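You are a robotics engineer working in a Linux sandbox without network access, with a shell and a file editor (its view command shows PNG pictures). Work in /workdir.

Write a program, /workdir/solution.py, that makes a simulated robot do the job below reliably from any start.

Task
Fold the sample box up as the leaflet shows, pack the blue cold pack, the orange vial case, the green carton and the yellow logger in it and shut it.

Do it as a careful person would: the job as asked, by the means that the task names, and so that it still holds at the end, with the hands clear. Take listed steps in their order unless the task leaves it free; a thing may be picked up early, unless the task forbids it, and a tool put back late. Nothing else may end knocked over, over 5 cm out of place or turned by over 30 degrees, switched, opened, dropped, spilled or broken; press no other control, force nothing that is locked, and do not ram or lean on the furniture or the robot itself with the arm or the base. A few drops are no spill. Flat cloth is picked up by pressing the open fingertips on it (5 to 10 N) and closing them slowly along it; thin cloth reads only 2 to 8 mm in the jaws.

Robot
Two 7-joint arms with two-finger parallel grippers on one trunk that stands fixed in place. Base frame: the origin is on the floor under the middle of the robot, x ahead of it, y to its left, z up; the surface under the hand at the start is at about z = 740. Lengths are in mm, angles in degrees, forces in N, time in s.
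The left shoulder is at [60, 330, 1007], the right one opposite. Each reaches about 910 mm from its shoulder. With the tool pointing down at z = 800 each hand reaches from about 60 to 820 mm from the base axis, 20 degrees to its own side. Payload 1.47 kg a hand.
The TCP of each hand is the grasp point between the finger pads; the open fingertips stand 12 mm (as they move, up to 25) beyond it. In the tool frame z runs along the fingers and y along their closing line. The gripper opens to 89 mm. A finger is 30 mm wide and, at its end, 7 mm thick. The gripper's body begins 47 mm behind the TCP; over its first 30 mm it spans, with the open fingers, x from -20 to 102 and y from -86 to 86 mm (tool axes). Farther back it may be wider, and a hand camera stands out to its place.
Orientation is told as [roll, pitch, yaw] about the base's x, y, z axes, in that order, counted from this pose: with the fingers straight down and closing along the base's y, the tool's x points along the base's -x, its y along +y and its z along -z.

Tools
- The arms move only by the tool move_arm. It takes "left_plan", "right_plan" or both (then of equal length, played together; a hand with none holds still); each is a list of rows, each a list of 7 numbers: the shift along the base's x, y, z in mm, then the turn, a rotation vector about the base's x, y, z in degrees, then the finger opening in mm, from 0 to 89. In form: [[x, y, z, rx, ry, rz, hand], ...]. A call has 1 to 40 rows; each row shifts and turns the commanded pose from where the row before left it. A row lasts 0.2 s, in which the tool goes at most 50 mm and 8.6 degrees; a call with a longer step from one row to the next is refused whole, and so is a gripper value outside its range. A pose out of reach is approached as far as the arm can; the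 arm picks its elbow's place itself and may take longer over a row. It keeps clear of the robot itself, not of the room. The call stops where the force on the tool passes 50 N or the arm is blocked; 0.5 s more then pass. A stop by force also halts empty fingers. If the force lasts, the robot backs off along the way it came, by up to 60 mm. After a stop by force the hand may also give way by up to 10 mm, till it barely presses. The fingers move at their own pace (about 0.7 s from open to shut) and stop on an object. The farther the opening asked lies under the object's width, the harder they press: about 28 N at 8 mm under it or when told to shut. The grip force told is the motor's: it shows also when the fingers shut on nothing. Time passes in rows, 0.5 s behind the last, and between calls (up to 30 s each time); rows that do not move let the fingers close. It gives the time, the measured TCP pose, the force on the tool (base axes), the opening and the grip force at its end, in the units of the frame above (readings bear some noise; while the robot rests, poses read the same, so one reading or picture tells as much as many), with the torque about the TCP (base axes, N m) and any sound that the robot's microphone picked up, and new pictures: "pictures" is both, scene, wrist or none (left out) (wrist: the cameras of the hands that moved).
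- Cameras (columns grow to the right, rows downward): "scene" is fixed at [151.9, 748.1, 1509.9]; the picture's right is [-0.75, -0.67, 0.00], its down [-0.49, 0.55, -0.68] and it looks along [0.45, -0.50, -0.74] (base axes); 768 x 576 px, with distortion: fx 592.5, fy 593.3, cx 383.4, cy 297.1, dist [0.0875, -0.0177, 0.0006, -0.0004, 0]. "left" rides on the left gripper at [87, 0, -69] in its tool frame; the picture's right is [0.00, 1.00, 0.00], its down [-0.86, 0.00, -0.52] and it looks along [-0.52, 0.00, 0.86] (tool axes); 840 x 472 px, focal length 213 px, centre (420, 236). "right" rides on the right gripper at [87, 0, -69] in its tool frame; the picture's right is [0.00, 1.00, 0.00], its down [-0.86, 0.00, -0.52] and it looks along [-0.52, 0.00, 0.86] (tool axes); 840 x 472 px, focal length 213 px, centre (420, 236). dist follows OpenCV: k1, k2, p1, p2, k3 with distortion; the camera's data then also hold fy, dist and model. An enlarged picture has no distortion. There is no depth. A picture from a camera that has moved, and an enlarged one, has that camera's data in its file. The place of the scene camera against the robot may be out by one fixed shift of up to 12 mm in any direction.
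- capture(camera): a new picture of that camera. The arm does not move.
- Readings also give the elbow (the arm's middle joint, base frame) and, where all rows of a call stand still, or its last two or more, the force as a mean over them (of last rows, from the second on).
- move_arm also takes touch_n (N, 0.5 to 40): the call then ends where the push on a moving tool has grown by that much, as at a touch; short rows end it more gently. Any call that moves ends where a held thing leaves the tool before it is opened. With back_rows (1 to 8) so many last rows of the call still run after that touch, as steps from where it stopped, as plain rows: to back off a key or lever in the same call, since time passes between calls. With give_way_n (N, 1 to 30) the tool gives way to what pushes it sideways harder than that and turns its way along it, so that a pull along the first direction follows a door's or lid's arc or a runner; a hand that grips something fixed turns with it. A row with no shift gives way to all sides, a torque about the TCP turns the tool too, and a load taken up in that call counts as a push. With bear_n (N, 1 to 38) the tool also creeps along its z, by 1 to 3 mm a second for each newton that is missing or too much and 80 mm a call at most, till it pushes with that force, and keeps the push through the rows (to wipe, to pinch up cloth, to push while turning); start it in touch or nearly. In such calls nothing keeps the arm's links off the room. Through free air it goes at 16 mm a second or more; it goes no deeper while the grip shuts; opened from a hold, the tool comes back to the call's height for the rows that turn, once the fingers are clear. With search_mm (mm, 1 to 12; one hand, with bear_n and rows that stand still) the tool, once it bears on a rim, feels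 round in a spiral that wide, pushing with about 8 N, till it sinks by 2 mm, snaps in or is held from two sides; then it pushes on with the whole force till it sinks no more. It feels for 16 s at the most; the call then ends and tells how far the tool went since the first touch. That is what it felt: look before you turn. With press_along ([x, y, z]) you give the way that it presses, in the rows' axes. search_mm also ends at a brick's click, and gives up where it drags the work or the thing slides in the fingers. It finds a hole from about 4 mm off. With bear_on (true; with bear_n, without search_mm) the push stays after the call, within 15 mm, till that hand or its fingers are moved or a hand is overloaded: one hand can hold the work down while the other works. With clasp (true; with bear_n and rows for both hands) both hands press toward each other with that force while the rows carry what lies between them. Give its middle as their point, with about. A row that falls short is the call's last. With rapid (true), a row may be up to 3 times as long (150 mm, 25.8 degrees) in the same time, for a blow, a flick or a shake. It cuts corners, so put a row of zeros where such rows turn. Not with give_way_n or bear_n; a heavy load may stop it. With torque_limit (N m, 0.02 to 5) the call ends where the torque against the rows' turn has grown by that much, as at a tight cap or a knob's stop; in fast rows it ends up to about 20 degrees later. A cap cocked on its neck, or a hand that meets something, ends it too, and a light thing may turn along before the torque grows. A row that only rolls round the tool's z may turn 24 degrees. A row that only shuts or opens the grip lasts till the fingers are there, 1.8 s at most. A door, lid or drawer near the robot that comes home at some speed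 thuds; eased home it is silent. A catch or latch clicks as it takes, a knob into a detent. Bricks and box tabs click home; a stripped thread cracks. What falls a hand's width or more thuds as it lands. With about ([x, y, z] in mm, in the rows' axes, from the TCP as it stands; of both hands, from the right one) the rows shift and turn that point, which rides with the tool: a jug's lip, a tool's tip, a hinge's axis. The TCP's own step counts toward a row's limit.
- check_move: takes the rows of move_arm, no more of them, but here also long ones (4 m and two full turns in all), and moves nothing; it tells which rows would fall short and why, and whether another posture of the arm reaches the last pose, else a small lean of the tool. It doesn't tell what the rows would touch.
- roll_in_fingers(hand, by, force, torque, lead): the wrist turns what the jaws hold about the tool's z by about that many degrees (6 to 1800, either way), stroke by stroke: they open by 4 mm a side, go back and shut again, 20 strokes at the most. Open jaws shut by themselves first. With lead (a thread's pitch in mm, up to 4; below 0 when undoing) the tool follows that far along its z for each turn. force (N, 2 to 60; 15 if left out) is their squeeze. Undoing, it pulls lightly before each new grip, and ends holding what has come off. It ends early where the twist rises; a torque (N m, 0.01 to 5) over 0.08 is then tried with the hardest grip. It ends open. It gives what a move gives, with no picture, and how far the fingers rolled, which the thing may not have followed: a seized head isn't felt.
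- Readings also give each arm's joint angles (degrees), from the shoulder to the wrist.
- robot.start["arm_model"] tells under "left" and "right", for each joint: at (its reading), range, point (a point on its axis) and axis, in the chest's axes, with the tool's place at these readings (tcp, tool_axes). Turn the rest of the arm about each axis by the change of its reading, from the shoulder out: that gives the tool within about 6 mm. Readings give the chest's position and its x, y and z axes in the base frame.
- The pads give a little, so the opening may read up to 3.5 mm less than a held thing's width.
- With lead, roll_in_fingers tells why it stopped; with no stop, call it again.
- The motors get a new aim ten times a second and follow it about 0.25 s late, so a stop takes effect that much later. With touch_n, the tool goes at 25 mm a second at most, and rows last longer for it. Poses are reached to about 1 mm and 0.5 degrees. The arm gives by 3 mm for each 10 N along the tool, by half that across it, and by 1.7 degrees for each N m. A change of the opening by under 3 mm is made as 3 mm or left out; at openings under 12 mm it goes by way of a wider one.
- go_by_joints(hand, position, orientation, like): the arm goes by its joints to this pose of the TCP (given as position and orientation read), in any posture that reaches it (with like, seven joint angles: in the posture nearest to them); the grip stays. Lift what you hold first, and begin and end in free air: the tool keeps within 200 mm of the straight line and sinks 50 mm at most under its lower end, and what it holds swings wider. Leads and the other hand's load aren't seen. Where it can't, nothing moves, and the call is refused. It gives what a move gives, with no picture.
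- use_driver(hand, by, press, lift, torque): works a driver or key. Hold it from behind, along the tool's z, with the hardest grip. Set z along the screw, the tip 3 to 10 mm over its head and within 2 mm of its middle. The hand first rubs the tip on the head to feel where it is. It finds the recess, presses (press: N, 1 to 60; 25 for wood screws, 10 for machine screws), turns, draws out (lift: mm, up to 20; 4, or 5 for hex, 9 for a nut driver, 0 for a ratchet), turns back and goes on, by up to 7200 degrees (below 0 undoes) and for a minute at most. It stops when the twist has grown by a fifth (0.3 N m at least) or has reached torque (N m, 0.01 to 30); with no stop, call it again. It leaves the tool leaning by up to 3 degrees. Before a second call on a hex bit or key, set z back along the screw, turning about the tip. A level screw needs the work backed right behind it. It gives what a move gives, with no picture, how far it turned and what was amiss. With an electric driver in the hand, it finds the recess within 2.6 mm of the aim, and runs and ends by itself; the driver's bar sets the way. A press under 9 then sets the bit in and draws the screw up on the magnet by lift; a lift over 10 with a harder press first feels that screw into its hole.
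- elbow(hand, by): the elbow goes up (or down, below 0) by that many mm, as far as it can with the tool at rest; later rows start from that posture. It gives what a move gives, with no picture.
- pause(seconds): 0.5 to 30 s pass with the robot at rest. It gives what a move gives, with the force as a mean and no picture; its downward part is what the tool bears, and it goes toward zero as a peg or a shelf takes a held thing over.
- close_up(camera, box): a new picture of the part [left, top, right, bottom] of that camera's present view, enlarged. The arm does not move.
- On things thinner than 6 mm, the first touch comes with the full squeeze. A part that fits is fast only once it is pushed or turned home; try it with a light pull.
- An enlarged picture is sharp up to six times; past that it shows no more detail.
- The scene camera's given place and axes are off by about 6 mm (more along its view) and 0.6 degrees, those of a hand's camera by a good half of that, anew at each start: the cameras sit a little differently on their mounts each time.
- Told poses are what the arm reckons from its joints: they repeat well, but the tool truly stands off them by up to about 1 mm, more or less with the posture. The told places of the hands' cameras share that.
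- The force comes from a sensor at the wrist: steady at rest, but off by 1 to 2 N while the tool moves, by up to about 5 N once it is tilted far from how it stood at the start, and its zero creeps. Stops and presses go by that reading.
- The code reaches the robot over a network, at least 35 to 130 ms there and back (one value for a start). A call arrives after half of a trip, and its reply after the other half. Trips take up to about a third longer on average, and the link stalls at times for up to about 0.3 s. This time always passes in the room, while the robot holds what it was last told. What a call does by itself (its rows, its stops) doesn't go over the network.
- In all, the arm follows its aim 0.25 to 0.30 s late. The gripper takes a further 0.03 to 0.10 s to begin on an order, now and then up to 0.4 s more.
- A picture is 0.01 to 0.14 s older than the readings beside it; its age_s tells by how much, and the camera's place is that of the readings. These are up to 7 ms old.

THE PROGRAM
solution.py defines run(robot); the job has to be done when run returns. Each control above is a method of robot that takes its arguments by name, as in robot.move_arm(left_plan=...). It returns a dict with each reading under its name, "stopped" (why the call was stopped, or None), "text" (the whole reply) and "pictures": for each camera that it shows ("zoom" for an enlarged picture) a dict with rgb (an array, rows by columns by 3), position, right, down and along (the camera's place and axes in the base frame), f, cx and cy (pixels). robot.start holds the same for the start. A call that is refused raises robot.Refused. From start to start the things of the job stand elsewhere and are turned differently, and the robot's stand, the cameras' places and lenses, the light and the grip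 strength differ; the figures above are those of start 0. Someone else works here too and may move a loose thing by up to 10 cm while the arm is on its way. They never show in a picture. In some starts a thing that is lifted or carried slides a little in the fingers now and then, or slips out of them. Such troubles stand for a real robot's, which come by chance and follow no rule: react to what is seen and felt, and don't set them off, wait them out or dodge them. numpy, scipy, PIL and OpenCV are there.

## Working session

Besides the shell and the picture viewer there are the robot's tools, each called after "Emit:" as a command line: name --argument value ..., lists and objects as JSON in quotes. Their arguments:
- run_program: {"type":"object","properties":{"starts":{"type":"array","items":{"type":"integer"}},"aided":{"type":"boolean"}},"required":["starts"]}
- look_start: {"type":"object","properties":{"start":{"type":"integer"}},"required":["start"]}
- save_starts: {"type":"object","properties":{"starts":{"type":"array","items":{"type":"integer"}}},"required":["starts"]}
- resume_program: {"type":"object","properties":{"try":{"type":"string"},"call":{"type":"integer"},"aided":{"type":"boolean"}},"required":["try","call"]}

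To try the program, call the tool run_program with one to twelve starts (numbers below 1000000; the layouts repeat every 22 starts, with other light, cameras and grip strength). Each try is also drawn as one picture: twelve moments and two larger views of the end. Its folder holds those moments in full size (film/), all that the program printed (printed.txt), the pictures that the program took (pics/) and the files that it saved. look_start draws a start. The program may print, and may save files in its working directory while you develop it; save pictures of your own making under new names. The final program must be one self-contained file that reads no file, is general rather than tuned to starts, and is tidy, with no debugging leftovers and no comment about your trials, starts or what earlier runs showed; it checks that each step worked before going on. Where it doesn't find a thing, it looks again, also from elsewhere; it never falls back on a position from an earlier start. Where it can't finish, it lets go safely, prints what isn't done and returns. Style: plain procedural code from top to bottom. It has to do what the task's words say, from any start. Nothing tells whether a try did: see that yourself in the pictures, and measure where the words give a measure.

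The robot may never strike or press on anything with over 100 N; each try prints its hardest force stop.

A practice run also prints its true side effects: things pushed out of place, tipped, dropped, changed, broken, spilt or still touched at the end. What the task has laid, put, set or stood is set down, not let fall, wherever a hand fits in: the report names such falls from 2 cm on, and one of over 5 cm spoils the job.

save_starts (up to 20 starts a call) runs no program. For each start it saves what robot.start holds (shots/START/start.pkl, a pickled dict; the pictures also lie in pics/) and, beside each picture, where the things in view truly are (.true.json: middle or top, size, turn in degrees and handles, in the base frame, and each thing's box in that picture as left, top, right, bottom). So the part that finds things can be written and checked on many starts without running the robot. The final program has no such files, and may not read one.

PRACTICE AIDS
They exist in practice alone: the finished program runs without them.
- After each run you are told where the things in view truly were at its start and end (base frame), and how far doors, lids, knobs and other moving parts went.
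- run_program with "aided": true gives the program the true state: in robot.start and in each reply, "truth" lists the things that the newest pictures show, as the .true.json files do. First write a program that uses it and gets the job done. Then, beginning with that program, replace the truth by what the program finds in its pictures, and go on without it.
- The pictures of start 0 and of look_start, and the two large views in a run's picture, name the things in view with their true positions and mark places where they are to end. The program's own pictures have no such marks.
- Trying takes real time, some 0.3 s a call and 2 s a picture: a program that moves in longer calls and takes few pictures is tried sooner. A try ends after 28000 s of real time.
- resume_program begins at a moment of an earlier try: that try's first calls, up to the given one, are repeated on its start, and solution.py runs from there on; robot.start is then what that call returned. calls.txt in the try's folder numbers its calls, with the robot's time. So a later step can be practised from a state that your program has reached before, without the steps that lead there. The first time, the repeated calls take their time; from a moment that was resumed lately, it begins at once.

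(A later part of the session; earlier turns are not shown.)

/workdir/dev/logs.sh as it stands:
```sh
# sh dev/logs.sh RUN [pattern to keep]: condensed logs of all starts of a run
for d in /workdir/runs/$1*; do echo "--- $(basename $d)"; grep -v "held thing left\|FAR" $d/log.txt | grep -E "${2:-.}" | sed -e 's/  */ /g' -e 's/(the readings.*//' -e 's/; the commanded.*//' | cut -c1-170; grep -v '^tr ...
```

Emit:
run_program --starts '[62,63,68,77,81,82]' --aided true

```text
start 62: the program ran to its end; ended at 700 s after 354 calls; force stops 0; side effects: none; picture: runs/070_start62/film.png
truly, at the start (base frame, mm): sample box middle [639.0, 51.0, 741.0], turned 29.0 degrees; blue cold pack middle [565.0, -183.0, 750.0], turned -19.0 degrees; sample box inside top [638.0, 53.0, 743.0], turned 29.0 degrees; orange vial case middle [515.0, -317.0, 751.0], turned -120.0 degrees; green carton middle [734.0, -221.0, 751.0], turned 93.0 degrees; yellow logger middle [616.0, -257.0, 749.0], turned 88.0 degrees; sample box left back ear middle [475.0, 83.0, 741.0], turned to 0.0 degrees (shut 90.0, open 0.0); sample box left lid wing middle [432.0, 182.0, 741.0], turned to 0.0 degrees (shut 90.0, open 0.0); sample box left side middle [527.0, -11.0, 741.0], turned to 0.0 degrees (shut 90.0, open 0.0); sample box back wall middle [586.0, 146.0, 741.0], turned to -0.0 degrees (shut 90.0, open 0.0); sample box lid middle [536.0, 236.0, 741.0], turned to 0.0 degrees (shut 90.0, open 0.0); sample box left front ear middle [579.0, -105.0, 741.0], turned to -0.0 degrees (shut 90.0, open 0.0); sample box lid flap middle [489.0, 322.0, 741.0], turned to 0.0 degrees (shut 90.0, open 0.0); sample box right back ear middle [699.0, 208.0, 741.0], turned to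 0.0 degrees (shut 90.0, open 0.0); sample box front wall middle [691.0, -43.0, 741.0], turned to -0.0 degrees (shut 90.0, open 0.0); sample box right lid wing middle [637.0, 296.0, 741.0], turned to 0.0 degrees (shut 90.0, open 0.0)
truly, at the end (base frame, mm): sample box middle [518.0, 101.0, 741.0], turned 0.0 degrees; blue cold pack middle [479.0, 131.0, 753.0], turned 0.0 degrees; sample box inside top [518.0, 102.0, 743.0], turned 0.0 degrees; green carton middle [475.0, 70.0, 754.0], turned 0.0 degrees; yellow logger middle [565.0, 137.0, 752.0], turned 90.0 degrees; sample box wall top middle [518.0, 22.0, 795.0], turned to 90.0 degrees (shut 90.0, open 0.0); sample box front wall middle [518.0, 19.0, 768.0], turned to 89.5 degrees (shut 90.0, open 0.0); sample box inner wall middle [518.0, 26.0, 768.0], turned to 89.2 degrees (shut 90.0, open 0.0); sample box lid flap middle [518.0, 29.0, 770.0], turned to 88.5 degrees (shut 90.0, open 0.0); sample box right front ear middle [591.0, 22.0, 768.0], turned to 89.6 degrees (shut 90.0, open 0.0); sample box lid middle [518.0, 106.0, 793.0], turned to 91.6 degrees (shut 90.0, open 0.0); sample box left lid wing middle [425.0, 103.0, 773.0], turned to 100.0 degrees (shut 90.0, open 0.0); sample box left side middle [417.0, 100.0, 768.0], turned to 90.1 degrees (shut 90.0, open 0.0); sample box right lid wing middle [613.0, 103.0, 773.0], turned to 96.5 degrees (shut 90.0, open 0.0); sample box right side middle [620.0, 101.0, 768.0], turned to 89.3 degrees (shut 90.0, open 0.0); sample box left back ear middle [446.0, 178.0, 768.0], turned to 91.7 degrees (shut 90.0, open 0.0)
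truly, parts that move: sample box left back ear turns from 90 (shut) to 0 (open) degrees: 0 at the start, -68 to 159.3 on the way, 91.7 at the end; sample box left lid wing turns from 90 (shut) to 0 (open) degrees: 0 at the start, 0 to 167.9 on the way, 100 at the end; sample box left side turns from 90 (shut) to 0 (open) degrees: 0 at the start, 0 to 157.6 on the way, 90.1 at the end; sample box back wall turns from 90 (shut) to 0 (open) degrees: -0 at the start, -0.2 to 90.5 on the way, 89.4 at the end; sample box lid turns from 90 (shut) to 0 (open) degrees: 0 at the start, -0.2 to 91.6 on the way, 91.6 at the end; sample box left front ear turns from 90 (shut) to 0 (open) degrees: -0 at the start, -68.1 to 156.9 on the way, 89.6 at the end; sample box lid flap turns from 90 (shut) to 0 (open) degrees: 0 at the start, 0 to 108.7 on the way, 88.5 at the end; sample box right back ear turns from 90 (shut) to 0 (open) degrees: 0 at the start, -27.9 to 158.2 on the way, 89.6 at the end
The box is folded, packed and shut.

start 63: the program ran to its end; ended at 734 s after 361 calls; force stops 0; side effects: none; picture: runs/070_start63/film.png
truly, at the start (base frame, mm): sample box middle [496.0, 255.0, 741.0], turned -2.0 degrees; blue cold pack middle [653.0, -217.0, 750.0], turned 114.0 degrees; sample box inside top [496.0, 257.0, 743.0], turned -2.0 degrees; orange vial case middle [599.0, -128.0, 751.0], turned -174.0 degrees; green carton middle [547.0, -43.0, 751.0], turned -107.0 degrees; yellow logger middle [797.0, -39.0, 749.0], turned -59.0 degrees; sample box front wall middle [493.0, 147.0, 741.0], turned to -0.0 degrees (shut 90.0, open 0.0); sample box left side middle [368.0, 258.0, 741.0], turned to -0.0 degrees (shut 90.0, open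 0.0); sample box wall top middle [492.0, 117.0, 741.0], turned to -0.0 degrees (shut 90.0, open 0.0); sample box back wall middle [499.0, 363.0, 741.0], turned to -0.0 degrees (shut 90.0, open 0.0); sample box left front ear middle [365.0, 151.0, 741.0], turned to -0.0 degrees (shut 90.0, open 0.0); sample box right side middle [624.0, 251.0, 741.0], turned to 0.0 degrees (shut 90.0, open 0.0); sample box inner wall middle [491.0, 87.0, 741.0], turned to -0.0 degrees (shut 90.0, open 0.0); sample box left back ear middle [371.0, 366.0, 741.0], turned to 0.0 degrees (shut 90.0, open 0.0); sample box right front ear middle [621.0, 144.0, 741.0], turned to -0.0 degrees (shut 90.0, open 0.0); sample box right back ear middle [627.0, 359.0, 741.0], turned to 0.0 degrees (shut 90.0, open 0.0)
truly, at the end (base frame, mm): sample box middle [522.0, 102.0, 741.0], turned 0.0 degrees; blue cold pack middle [484.0, 133.0, 753.0], turned 180.0 degrees; sample box inside top [522.0, 104.0, 743.0], turned 0.0 degrees; sample box wall top middle [522.0, 24.0, 794.0], turned to 92.5 degrees (shut 90.0, open 0.0); sample box front wall middle [522.0, 20.0, 768.0], turned to 89.5 degrees (shut 90.0, open 0.0); sample box inner wall middle [522.0, 28.0, 768.0], turned to 86.7 degrees (shut 90.0, open 0.0); sample box lid flap middle [522.0, 32.0, 768.0], turned to 85.9 degrees (shut 90.0, open 0.0); sample box right front ear middle [594.0, 24.0, 768.0], turned to 89.6 degrees (shut 90.0, open 0.0); sample box lid middle [522.0, 109.0, 792.0], turned to 93.9 degrees (shut 90.0, open 0.0); sample box left lid wing middle [428.0, 107.0, 772.0], turned to 99.8 degrees (shut 90.0, open 0.0); sample box left side middle [420.0, 102.0, 768.0], turned to 90.2 degrees (shut 90.0, open 0.0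); sample box right lid wing middle [617.0, 106.0, 772.0], turned to 96.2 degrees (shut 90.0, open 0.0); sample box right side middle [623.0, 102.0, 768.0], turned to 89.8 degrees (shut 90.0, open 0.0); sample box left back ear middle [450.0, 181.0, 768.0], turned to 89.5 degrees (shut 90.0, open 0.0); sample box back wall middle [522.0, 185.0, 768.0], turned to 87.8 degrees (shut 90.0, open 0.0); sample box right back ear middle [594.0, 181.0, 768.0], turned to 89.5 degrees (shut 90.0, open 0.0)
truly, parts that move: sample box front wall turns from 90 (shut) to 0 (open) degrees: -0 at the start, -0 to 90.6 on the way, 89.5 at the end; sample box left side turns from 90 (shut) to 0 (open) degrees: -0 at the start, -0 to 157.4 on the way, 90.2 at the end; sample box wall top turns from 90 (shut) to 0 (open) degrees: -0 at the start, -0 to 98.3 on the way, 92.5 at the end; sample box back wall turns from 90 (shut) to 0 (open) degrees: -0 at the start, -0.3 to 90.5 on the way, 87.8 at the end; sample box left front ear turns from 90 (shut) to 0 (open) degrees: -0 at the start, -67.2 to 159 on the way, 89.6 at the end; sample box right side turns from 90 (shut) to 0 (open) degrees: 0 at the start, 0 to 146.8 on the way, 89.8 at the end; sample box inner wall turns from 90 (shut) to 0 (open) degrees: -0 at the start, -0 to 108.8 on the way, 86.7 at the end; sample box left back ear turns from 90 (shut) to 0 (open) degrees: 0 at the start, -67.1 to 158.9 on the way, 89.5 at the end
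The box is folded, packed and shut.

start 68: the program ran to its end; ended at 71 s after 38 calls; force stops 0; side effects: none; picture: runs/070_start68/film.png
truly, at the start (base frame, mm): sample box middle [575.0, 99.0, 741.0], turned 14.0 degrees; blue cold pack middle [610.0, -240.0, 750.0], turned -127.0 degrees; sample box inside top [575.0, 101.0, 743.0], turned 14.0 degrees; orange vial case middle [466.0, -117.0, 751.0], turned 153.0 degrees; green carton middle [722.0, -162.0, 751.0], turned -172.0 degrees; yellow logger middle [777.0, -251.0, 749.0], turned -8.0 degrees; sample box left side middle [451.0, 69.0, 741.0], turned to 0.0 degrees (shut 90.0, open 0.0); sample box left back ear middle [425.0, 173.0, 741.0], turned to 0.0 degrees (shut 90.0, open 0.0); sample box back wall middle [549.0, 205.0, 741.0], turned to -0.0 degrees (shut 90.0, open 0.0); sample box left front ear middle [477.0, -36.0, 741.0], turned to -0.0 degrees (shut 90.0, open 0.0); sample box left lid wing middle [410.0, 280.0, 741.0], turned to 0.0 degrees (shut 90.0, open 0.0); sample box front wall middle [601.0, -6.0, 741.0], turned to -0.0 degrees (shut 90.0, open 0.0); sample box lid middle [525.0, 305.0, 741.0], turned to -0.0 degrees (shut 90.0, open 0.0); sample box inner wall middle [616.0, -63.0, 741.0], turned to -0.0 degrees (shut 90.0, open 0.0); sample box wall top middle [609.0, -35.0, 741.0], turned to -0.0 degrees (shut 90.0, open 0.0); sample box right side middle [700.0, 130.0, 741.0], turned to 0.0 degrees (shut 90.0, open 0.0)
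truly, at the end (base frame, mm): sample box middle [575.0, 99.0, 741.0], turned 14.0 degrees; blue cold pack middle [610.0, -240.0, 750.0], turned -127.0 degrees; sample box inside top [575.0, 101.0, 743.0], turned 14.0 degrees; orange vial case middle [466.0, -117.0, 751.0], turned 153.0 degrees; green carton middle [722.0, -162.0, 751.0], turned -172.0 degrees; yellow logger middle [736.0, -259.0, 749.0], turned -15.0 degrees; sample box lid flap middle [501.0, 400.0, 741.0], turned to 0.0 degrees (shut 90.0, open 0.0); sample box front wall middle [601.0, -6.0, 741.0], turned to -0.0 degrees (shut 90.0, open 0.0); sample box wall top middle [609.0, -35.0, 741.0], turned to -0.0 degrees (shut 90.0, open 0.0); sample box lid middle [525.0, 305.0, 741.0], turned to -0.0 degrees (shut 90.0, open 0.0); sample box inner wall middle [616.0, -63.0, 741.0], turned to -0.0 degrees (shut 90.0, open 0.0); sample box left lid wing middle [410.0, 280.0, 741.0], turned to 0.0 degrees (shut 90.0, open 0.0); sample box left front ear middle [477.0, -36.0, 741.0], turned to -0.0 degrees (shut 90.0, open 0.0); sample box right front ear middle [726.0, 26.0, 741.0], turned to -0.0 degrees (shut 90.0, open 0.0); sample box left side middle [451.0, 69.0, 741.0], turned to 0.0 degrees (shut 90.0, open 0.0); sample box right side middle [700.0, 130.0, 741.0], turned to 0.0 degrees (shut 90.0, open 0.0)
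truly, parts that move: sample box left side turns from 90 (shut) to 0 (open) degrees: 0 at the start, 0 to 0 on the way, 0 at the end; sample box left back ear turns from 90 (shut) to 0 (open) degrees: 0 at the start, 0 to 0 on the way, 0 at the end; sample box back wall turns from 90 (shut) to 0 (open) degrees: -0 at the start, -0 to -0 on the way, -0 at the end; sample box left front ear turns from 90 (shut) to 0 (open) degrees: -0 at the start, -0 to -0 on the way, -0 at the end; sample box left lid wing turns from 90 (shut) to 0 (open) degrees: 0 at the start, 0 to 0 on the way, 0 at the end; sample box front wall turns from 90 (shut) to 0 (open) degrees: -0 at the start, -0 to -0 on the way, -0 at the end; sample box lid turns from 90 (shut) to 0 (open) degrees: -0 at the start, -0 to -0 on the way, -0 at the end; sample box inner wall turns from 90 (shut) to 0 (open) degrees: -0 at the start, -0 to -0 on the way, -0 at the end
Stopped: the box does not look as it should by now. Not done: bring the box within reach; raise the sides; fold the ears in; fold the front wall over; fold the lid's wings and flap; raise the back wall; pack the things; shut the lid.

start 77: the program ran to its end; ended at 751 s after 358 calls; force stops 0; side effects: none; picture: runs/070_start77/film.png
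truly, at the start (base frame, mm): sample box middle [650.0, 103.0, 741.0], turned 34.0 degrees; blue cold pack middle [496.0, -368.0, 750.0], turned -47.0 degrees; sample box inside top [649.0, 104.0, 743.0], turned 34.0 degrees; orange vial case middle [490.0, -168.0, 751.0], turned -170.0 degrees; green carton middle [783.0, -329.0, 751.0], turned -160.0 degrees; yellow logger middle [721.0, -183.0, 749.0], turned -2.0 degrees; sample box left back ear middle [484.0, 121.0, 741.0], turned to 0.0 degrees (shut 90.0, open 0.0); sample box left side middle [544.0, 31.0, 741.0], turned to 0.0 degrees (shut 90.0, open 0.0); sample box left lid wing middle [433.0, 215.0, 741.0], turned to 0.0 degrees (shut 90.0, open 0.0); sample box back wall middle [590.0, 193.0, 741.0], turned to -0.0 degrees (shut 90.0, open 0.0); sample box left front ear middle [604.0, -58.0, 741.0], turned to -0.0 degrees (shut 90.0, open 0.0); sample box lid middle [532.0, 278.0, 741.0], turned to -0.0 degrees (shut 90.0, open 0.0); sample box front wall middle [710.0, 13.0, 741.0], turned to -0.0 degrees (shut 90.0, open 0.0); sample box wall top middle [727.0, -12.0, 741.0], turned to -0.0 degrees (shut 90.0, open 0.0); sample box right back ear middle [696.0, 263.0, 741.0], turned to 0.0 degrees (shut 90.0, open 0.0); sample box inner wall middle [743.0, -36.0, 741.0], turned to -0.0 degrees (shut 90.0, open 0.0)
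truly, at the end (base frame, mm): sample box middle [522.0, 101.0, 741.0], turned 0.0 degrees; sample box inside top [522.0, 103.0, 743.0], turned 0.0 degrees; green carton middle [479.0, 71.0, 754.0], turned -179.0 degrees; yellow logger middle [567.0, 137.0, 752.0], turned -89.0 degrees; sample box wall top middle [523.0, 23.0, 794.0], turned to 90.6 degrees (shut 90.0, open 0.0); sample box front wall middle [523.0, 19.0, 768.0], turned to 89.5 degrees (shut 90.0, open 0.0); sample box inner wall middle [523.0, 26.0, 768.0], turned to 88.7 degrees (shut 90.0, open 0.0); sample box lid flap middle [523.0, 31.0, 771.0], turned to 87.6 degrees (shut 90.0, open 0.0); sample box right front ear middle [596.0, 23.0, 768.0], turned to 89.6 degrees (shut 90.0, open 0.0); sample box lid middle [522.0, 108.0, 794.0], turned to 92.3 degrees (shut 90.0, open 0.0); sample box left lid wing middle [429.0, 104.0, 773.0], turned to 99.2 degrees (shut 90.0, open 0.0); sample box left side middle [421.0, 100.0, 768.0], turned to 90.3 degrees (shut 90.0, open 0.0); sample box right lid wing middle [617.0, 105.0, 773.0], turned to 96.6 degrees (shut 90.0, open 0.0); sample box right side middle [624.0, 102.0, 768.0], turned to 89.3 degrees (shut 90.0, open 0.0); sample box left back ear middle [450.0, 179.0, 768.0], turned to 89.6 degrees (shut 90.0, open 0.0); sample box back wall middle [522.0, 184.0, 768.0], turned to 88.4 degrees (shut 90.0, open 0.0)
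truly, parts that move: sample box left back ear turns from 90 (shut) to 0 (open) degrees: 0 at the start, -61.8 to 160.4 on the way, 89.6 at the end; sample box left side turns from 90 (shut) to 0 (open) degrees: 0 at the start, 0 to 155.7 on the way, 90.3 at the end; sample box left lid wing turns from 90 (shut) to 0 (open) degrees: 0 at the start, -0.3 to 166.6 on the way, 99.2 at the end; sample box back wall turns from 90 (shut) to 0 (open) degrees: -0 at the start, -0.3 to 90.5 on the way, 88.4 at the end; sample box left front ear turns from 90 (shut) to 0 (open) degrees: -0 at the start, -61.8 to 159.2 on the way, 89.6 at the end; sample box lid turns from 90 (shut) to 0 (open) degrees: -0 at the start, -0.3 to 92.3 on the way, 92.3 at the end; sample box front wall turns from 90 (shut) to 0 (open) degrees: -0 at the start, -0 to 90.6 on the way, 89.5 at the end; sample box wall top turns from 90 (shut) to 0 (open) degrees: -0 at the start, -0 to 98.4 on the way, 90.6 at the end
The box is folded, packed and shut.

start 81: the program ran to its end; ended at 741 s after 345 calls; force stops 0; side effects: none; picture: runs/070_start81/film.png
truly, at the start (base frame, mm): sample box middle [618.0, 61.0, 741.0], turned 14.0 degrees; blue cold pack middle [573.0, -275.0, 750.0], turned -154.0 degrees; sample box inside top [618.0, 62.0, 743.0], turned 14.0 degrees; orange vial case middle [832.0, -109.0, 751.0], turned 53.0 degrees; green carton middle [712.0, -212.0, 751.0], turned -51.0 degrees; yellow logger middle [678.0, -340.0, 749.0], turned -115.0 degrees; sample box left side middle [494.0, 30.0, 741.0], turned to 0.0 degrees (shut 90.0, open 0.0); sample box left back ear middle [468.0, 134.0, 741.0], turned to 0.0 degrees (shut 90.0, open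 0.0); sample box left front ear middle [520.0, -74.0, 741.0], turned to -0.0 degrees (shut 90.0, open 0.0); sample box left lid wing middle [453.0, 241.0, 741.0], turned to 0.0 degrees (shut 90.0, open 0.0); sample box back wall middle [592.0, 166.0, 741.0], turned to -0.0 degrees (shut 90.0, open 0.0); sample box inner wall middle [659.0, -102.0, 741.0], turned to -0.0 degrees (shut 90.0, open 0.0); sample box lid middle [568.0, 266.0, 741.0], turned to 0.0 degrees (shut 90.0, open 0.0); sample box front wall middle [644.0, -44.0, 741.0], turned to -0.0 degrees (shut 90.0, open 0.0); sample box wall top middle [652.0, -73.0, 741.0], turned to -0.0 degrees (shut 90.0, open 0.0)
truly, at the end (base frame, mm): sample box middle [523.0, 101.0, 741.0], turned 0.0 degrees; blue cold pack middle [483.0, 132.0, 753.0], turned 180.0 degrees; sample box inside top [523.0, 103.0, 743.0], turned 0.0 degrees; green carton middle [482.0, 72.0, 754.0], turned 0.0 degrees; yellow logger middle [568.0, 138.0, 752.0], turned -90.0 degrees; sample box wall top middle [522.0, 23.0, 795.0], turned to 89.8 degrees (shut 90.0, open 0.0); sample box front wall middle [522.0, 19.0, 768.0], turned to 89.5 degrees (shut 90.0, open 0.0); sample box inner wall middle [522.0, 27.0, 768.0], turned to 89.5 degrees (shut 90.0, open 0.0); sample box lid flap middle [522.0, 31.0, 769.0], turned to 87.1 degrees (shut 90.0, open 0.0); sample box right front ear middle [594.0, 22.0, 768.0], turned to 89.6 degrees (shut 90.0, open 0.0); sample box lid middle [523.0, 108.0, 793.0], turned to 92.8 degrees (shut 90.0, open 0.0); sample box left lid wing middle [429.0, 105.0, 773.0], turned to 100.3 degrees (shut 90.0, open 0.0); sample box left side middle [421.0, 102.0, 768.0], turned to 90.4 degrees (shut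 90.0, open 0.0); sample box right lid wing middle [618.0, 104.0, 772.0], turned to 95.5 degrees (shut 90.0, open 0.0); sample box right side middle [624.0, 101.0, 768.0], turned to 89.4 degrees (shut 90.0, open 0.0); sample box left back ear middle [451.0, 180.0, 768.0], turned to 89.5 degrees (shut 90.0, open 0.0)
truly, parts that move: sample box left side turns from 90 (shut) to 0 (open) degrees: 0 at the start, 0 to 157.7 on the way, 90.4 at the end; sample box left back ear turns from 90 (shut) to 0 (open) degrees: 0 at the start, -68 to 157.9 on the way, 89.5 at the end; sample box left front ear turns from 90 (shut) to 0 (open) degrees: -0 at the start, -68.1 to 159.2 on the way, 89.6 at the end; sample box left lid wing turns from 90 (shut) to 0 (open) degrees: 0 at the start, -0.1 to 168.3 on the way, 100.3 at the end; sample box back wall turns from 90 (shut) to 0 (open) degrees: -0 at the start, -0.4 to 90.5 on the way, 88.4 at the end; sample box inner wall turns from 90 (shut) to 0 (open) degrees: -0 at the start, -0 to 109 on the way, 89.5 at the end; sample box lid turns from 90 (shut) to 0 (open) degrees: 0 at the start, -0.2 to 92.8 on the way, 92.8 at the end; sample box front wall turns from 90 (shut) to 0 (open) degrees: -0 at the start, -0.1 to 90.6 on the way, 89.5 at the end
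The box is folded, packed and shut.

start 82: the program ran to its end; ended at 751 s after 376 calls; force stops 0; side effects: none; picture: runs/070_start82/film.png
truly, at the start (base frame, mm): sample box middle [579.0, 56.0, 741.0], turned -31.0 degrees; blue cold pack middle [673.0, -195.0, 750.0], turned -113.0 degrees; sample box inside top [579.0, 57.0, 743.0], turned -31.0 degrees; orange vial case middle [776.0, -221.0, 751.0], turned -175.0 degrees; green carton middle [776.0, -100.0, 751.0], turned -72.0 degrees; yellow logger middle [524.0, -207.0, 749.0], turned -61.0 degrees; sample box left side middle [468.0, 121.0, 741.0], turned to 0.0 degrees (shut 90.0, open 0.0); sample box left front ear middle [414.0, 29.0, 741.0], turned to -0.0 degrees (shut 90.0, open 0.0); sample box front wall middle [523.0, -37.0, 741.0], turned to -0.0 degrees (shut 90.0, open 0.0); sample box left back ear middle [524.0, 214.0, 741.0], turned to 0.0 degrees (shut 90.0, open 0.0); sample box wall top middle [508.0, -63.0, 741.0], turned to -0.0 degrees (shut 90.0, open 0.0); sample box inner wall middle [493.0, -88.0, 741.0], turned to -0.0 degrees (shut 90.0, open 0.0); sample box back wall middle [634.0, 149.0, 741.0], turned to -0.0 degrees (shut 90.0, open 0.0); sample box right front ear middle [634.0, -102.0, 741.0], turned to -0.0 degrees (shut 90.0, open 0.0); sample box right side middle [689.0, -10.0, 741.0], turned to 0.0 degrees (shut 90.0, open 0.0); sample box left lid wing middle [587.0, 300.0, 741.0], turned to 0.0 degrees (shut 90.0, open 0.0)
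truly, at the end (base frame, mm): sample box middle [523.0, 101.0, 741.0], turned 2.0 degrees; blue cold pack middle [481.0, 131.0, 753.0], turned -178.0 degrees; sample box inside top [523.0, 103.0, 743.0], turned 2.0 degrees; orange vial case middle [565.0, 75.0, 754.0], turned -178.0 degrees; green carton middle [481.0, 70.0, 754.0], turned 2.0 degrees; sample box wall top middle [525.0, 22.0, 794.0], turned to 91.4 degrees (shut 90.0, open 0.0); sample box front wall middle [525.0, 19.0, 768.0], turned to 89.5 degrees (shut 90.0, open 0.0); sample box inner wall middle [525.0, 26.0, 768.0], turned to 87.8 degrees (shut 90.0, open 0.0); sample box lid flap middle [525.0, 31.0, 772.0], turned to 87.3 degrees (shut 90.0, open 0.0); sample box right front ear middle [597.0, 25.0, 768.0], turned to 89.6 degrees (shut 90.0, open 0.0); sample box lid middle [522.0, 108.0, 794.0], turned to 92.4 degrees (shut 90.0, open 0.0); sample box left lid wing middle [429.0, 102.0, 774.0], turned to 99.5 degrees (shut 90.0, open 0.0); sample box left side middle [421.0, 98.0, 768.0], turned to 90.3 degrees (shut 90.0, open 0.0); sample box right lid wing middle [617.0, 108.0, 774.0], turned to 96.0 degrees (shut 90.0, open 0.0); sample box right side middle [624.0, 104.0, 768.0], turned to 89.5 degrees (shut 90.0, open 0.0); sample box left back ear middle [448.0, 177.0, 768.0], turned to 89.5 degrees (shut 90.0, open 0.0)
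truly, parts that move: sample box left side turns from 90 (shut) to 0 (open) degrees: 0 at the start, 0 to 156.2 on the way, 90.3 at the end; sample box left front ear turns from 90 (shut) to 0 (open) degrees: -0 at the start, -63.2 to 160 on the way, 89.6 at the end; sample box front wall turns from 90 (shut) to 0 (open) degrees: -0 at the start, -0 to 90.6 on the way, 89.5 at the end; sample box left back ear turns from 90 (shut) to 0 (open) degrees: 0 at the start, -63.2 to 159 on the way, 89.5 at the end; sample box wall top turns from 90 (shut) to 0 (open) degrees: -0 at the start, -0 to 98.1 on the way, 91.4 at the end; sample box inner wall turns from 90 (shut) to 0 (open) degrees: -0 at the start, -0 to 109.2 on the way, 87.8 at the end; sample box back wall turns from 90 (shut) to 0 (open) degrees: -0 at the start, -0.3 to 90.5 on the way, 87.6 at the end; sample box right front ear turns from 90 (shut) to 0 (open) degrees: -0 at the start, -27.9 to 159.1 on the way, 89.6 at the end
The box is folded, packed and shut.
```

```bash
cd /workdir; sh dev/logs.sh 070 "BAD|FAIL|LOST|ASKEW|STOP"; wc -l dev/p*.py
```

```text
--- 070_start62
 look#18 r BAD n1/1 a[0 0] err[ 4.6 -7.7 -1.1] 
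 look#20 r BAD n0/0 a[0 0] err[ 3.3 -4.9 -0.3] 
 look#46 r BAD n0/0 a[0 0] err[ -32.2 -289.7 -0.1] NS52/50
 look#169 r BAD n0/0 a[0 0] err[ 3. -3.1 0.3] 
The box is folded, packed and shut.
--- 070_start63
 LOST y #23 in take w46.8 f0.1 tip[ 309.2 -283.2 5.7]
 look#42 r BAD n0/0 a[0 0] err[ -14.9 -385.3 -0.3] 
 look#68 r BAD n0/0 a[0 0] err[ 0.4 -448. -0.2] NS52/50
The box is folded, packed and shut.
--- 070_start68
 look#29 r BAD n2/2 a[0 0] err[ 1.8 -8.1 0.3] 
 look#31 r BAD n0/0 a[0 0] err[ 0.3 0.1 -0.1] 
 look#33 r BAD n0/0 a[0 0] err[ 0.3 0.1 -0.1] 
FAILED look_at_box:476 < approach:483 < hold:897 < slide_blank:1043 < bring_to_work_place:1058 the box does not look as it should by now
Stopped: the box does not look as it should by now. Not done: bring the box within reach; raise the sides; fold the ears in; fold the front wall over; fold the lid's wings and flap; raise the back wal
--- 070_start77
The box is folded, packed and shut.
--- 070_start81
The box is folded, packed and shut.
--- 070_start82
 LOST o #24 in take w33.2 f0.2 tip[ 310.6 -135.7 2.5]
The box is folded, packed and shut.
  222 dev/p1_core.py
  404 dev/p2_vision.py
  253 dev/p3_things.py
  318 dev/p4_fold.py
  121 dev/p5_lid.py
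   38 dev/p6_run.py
 1356 total
```

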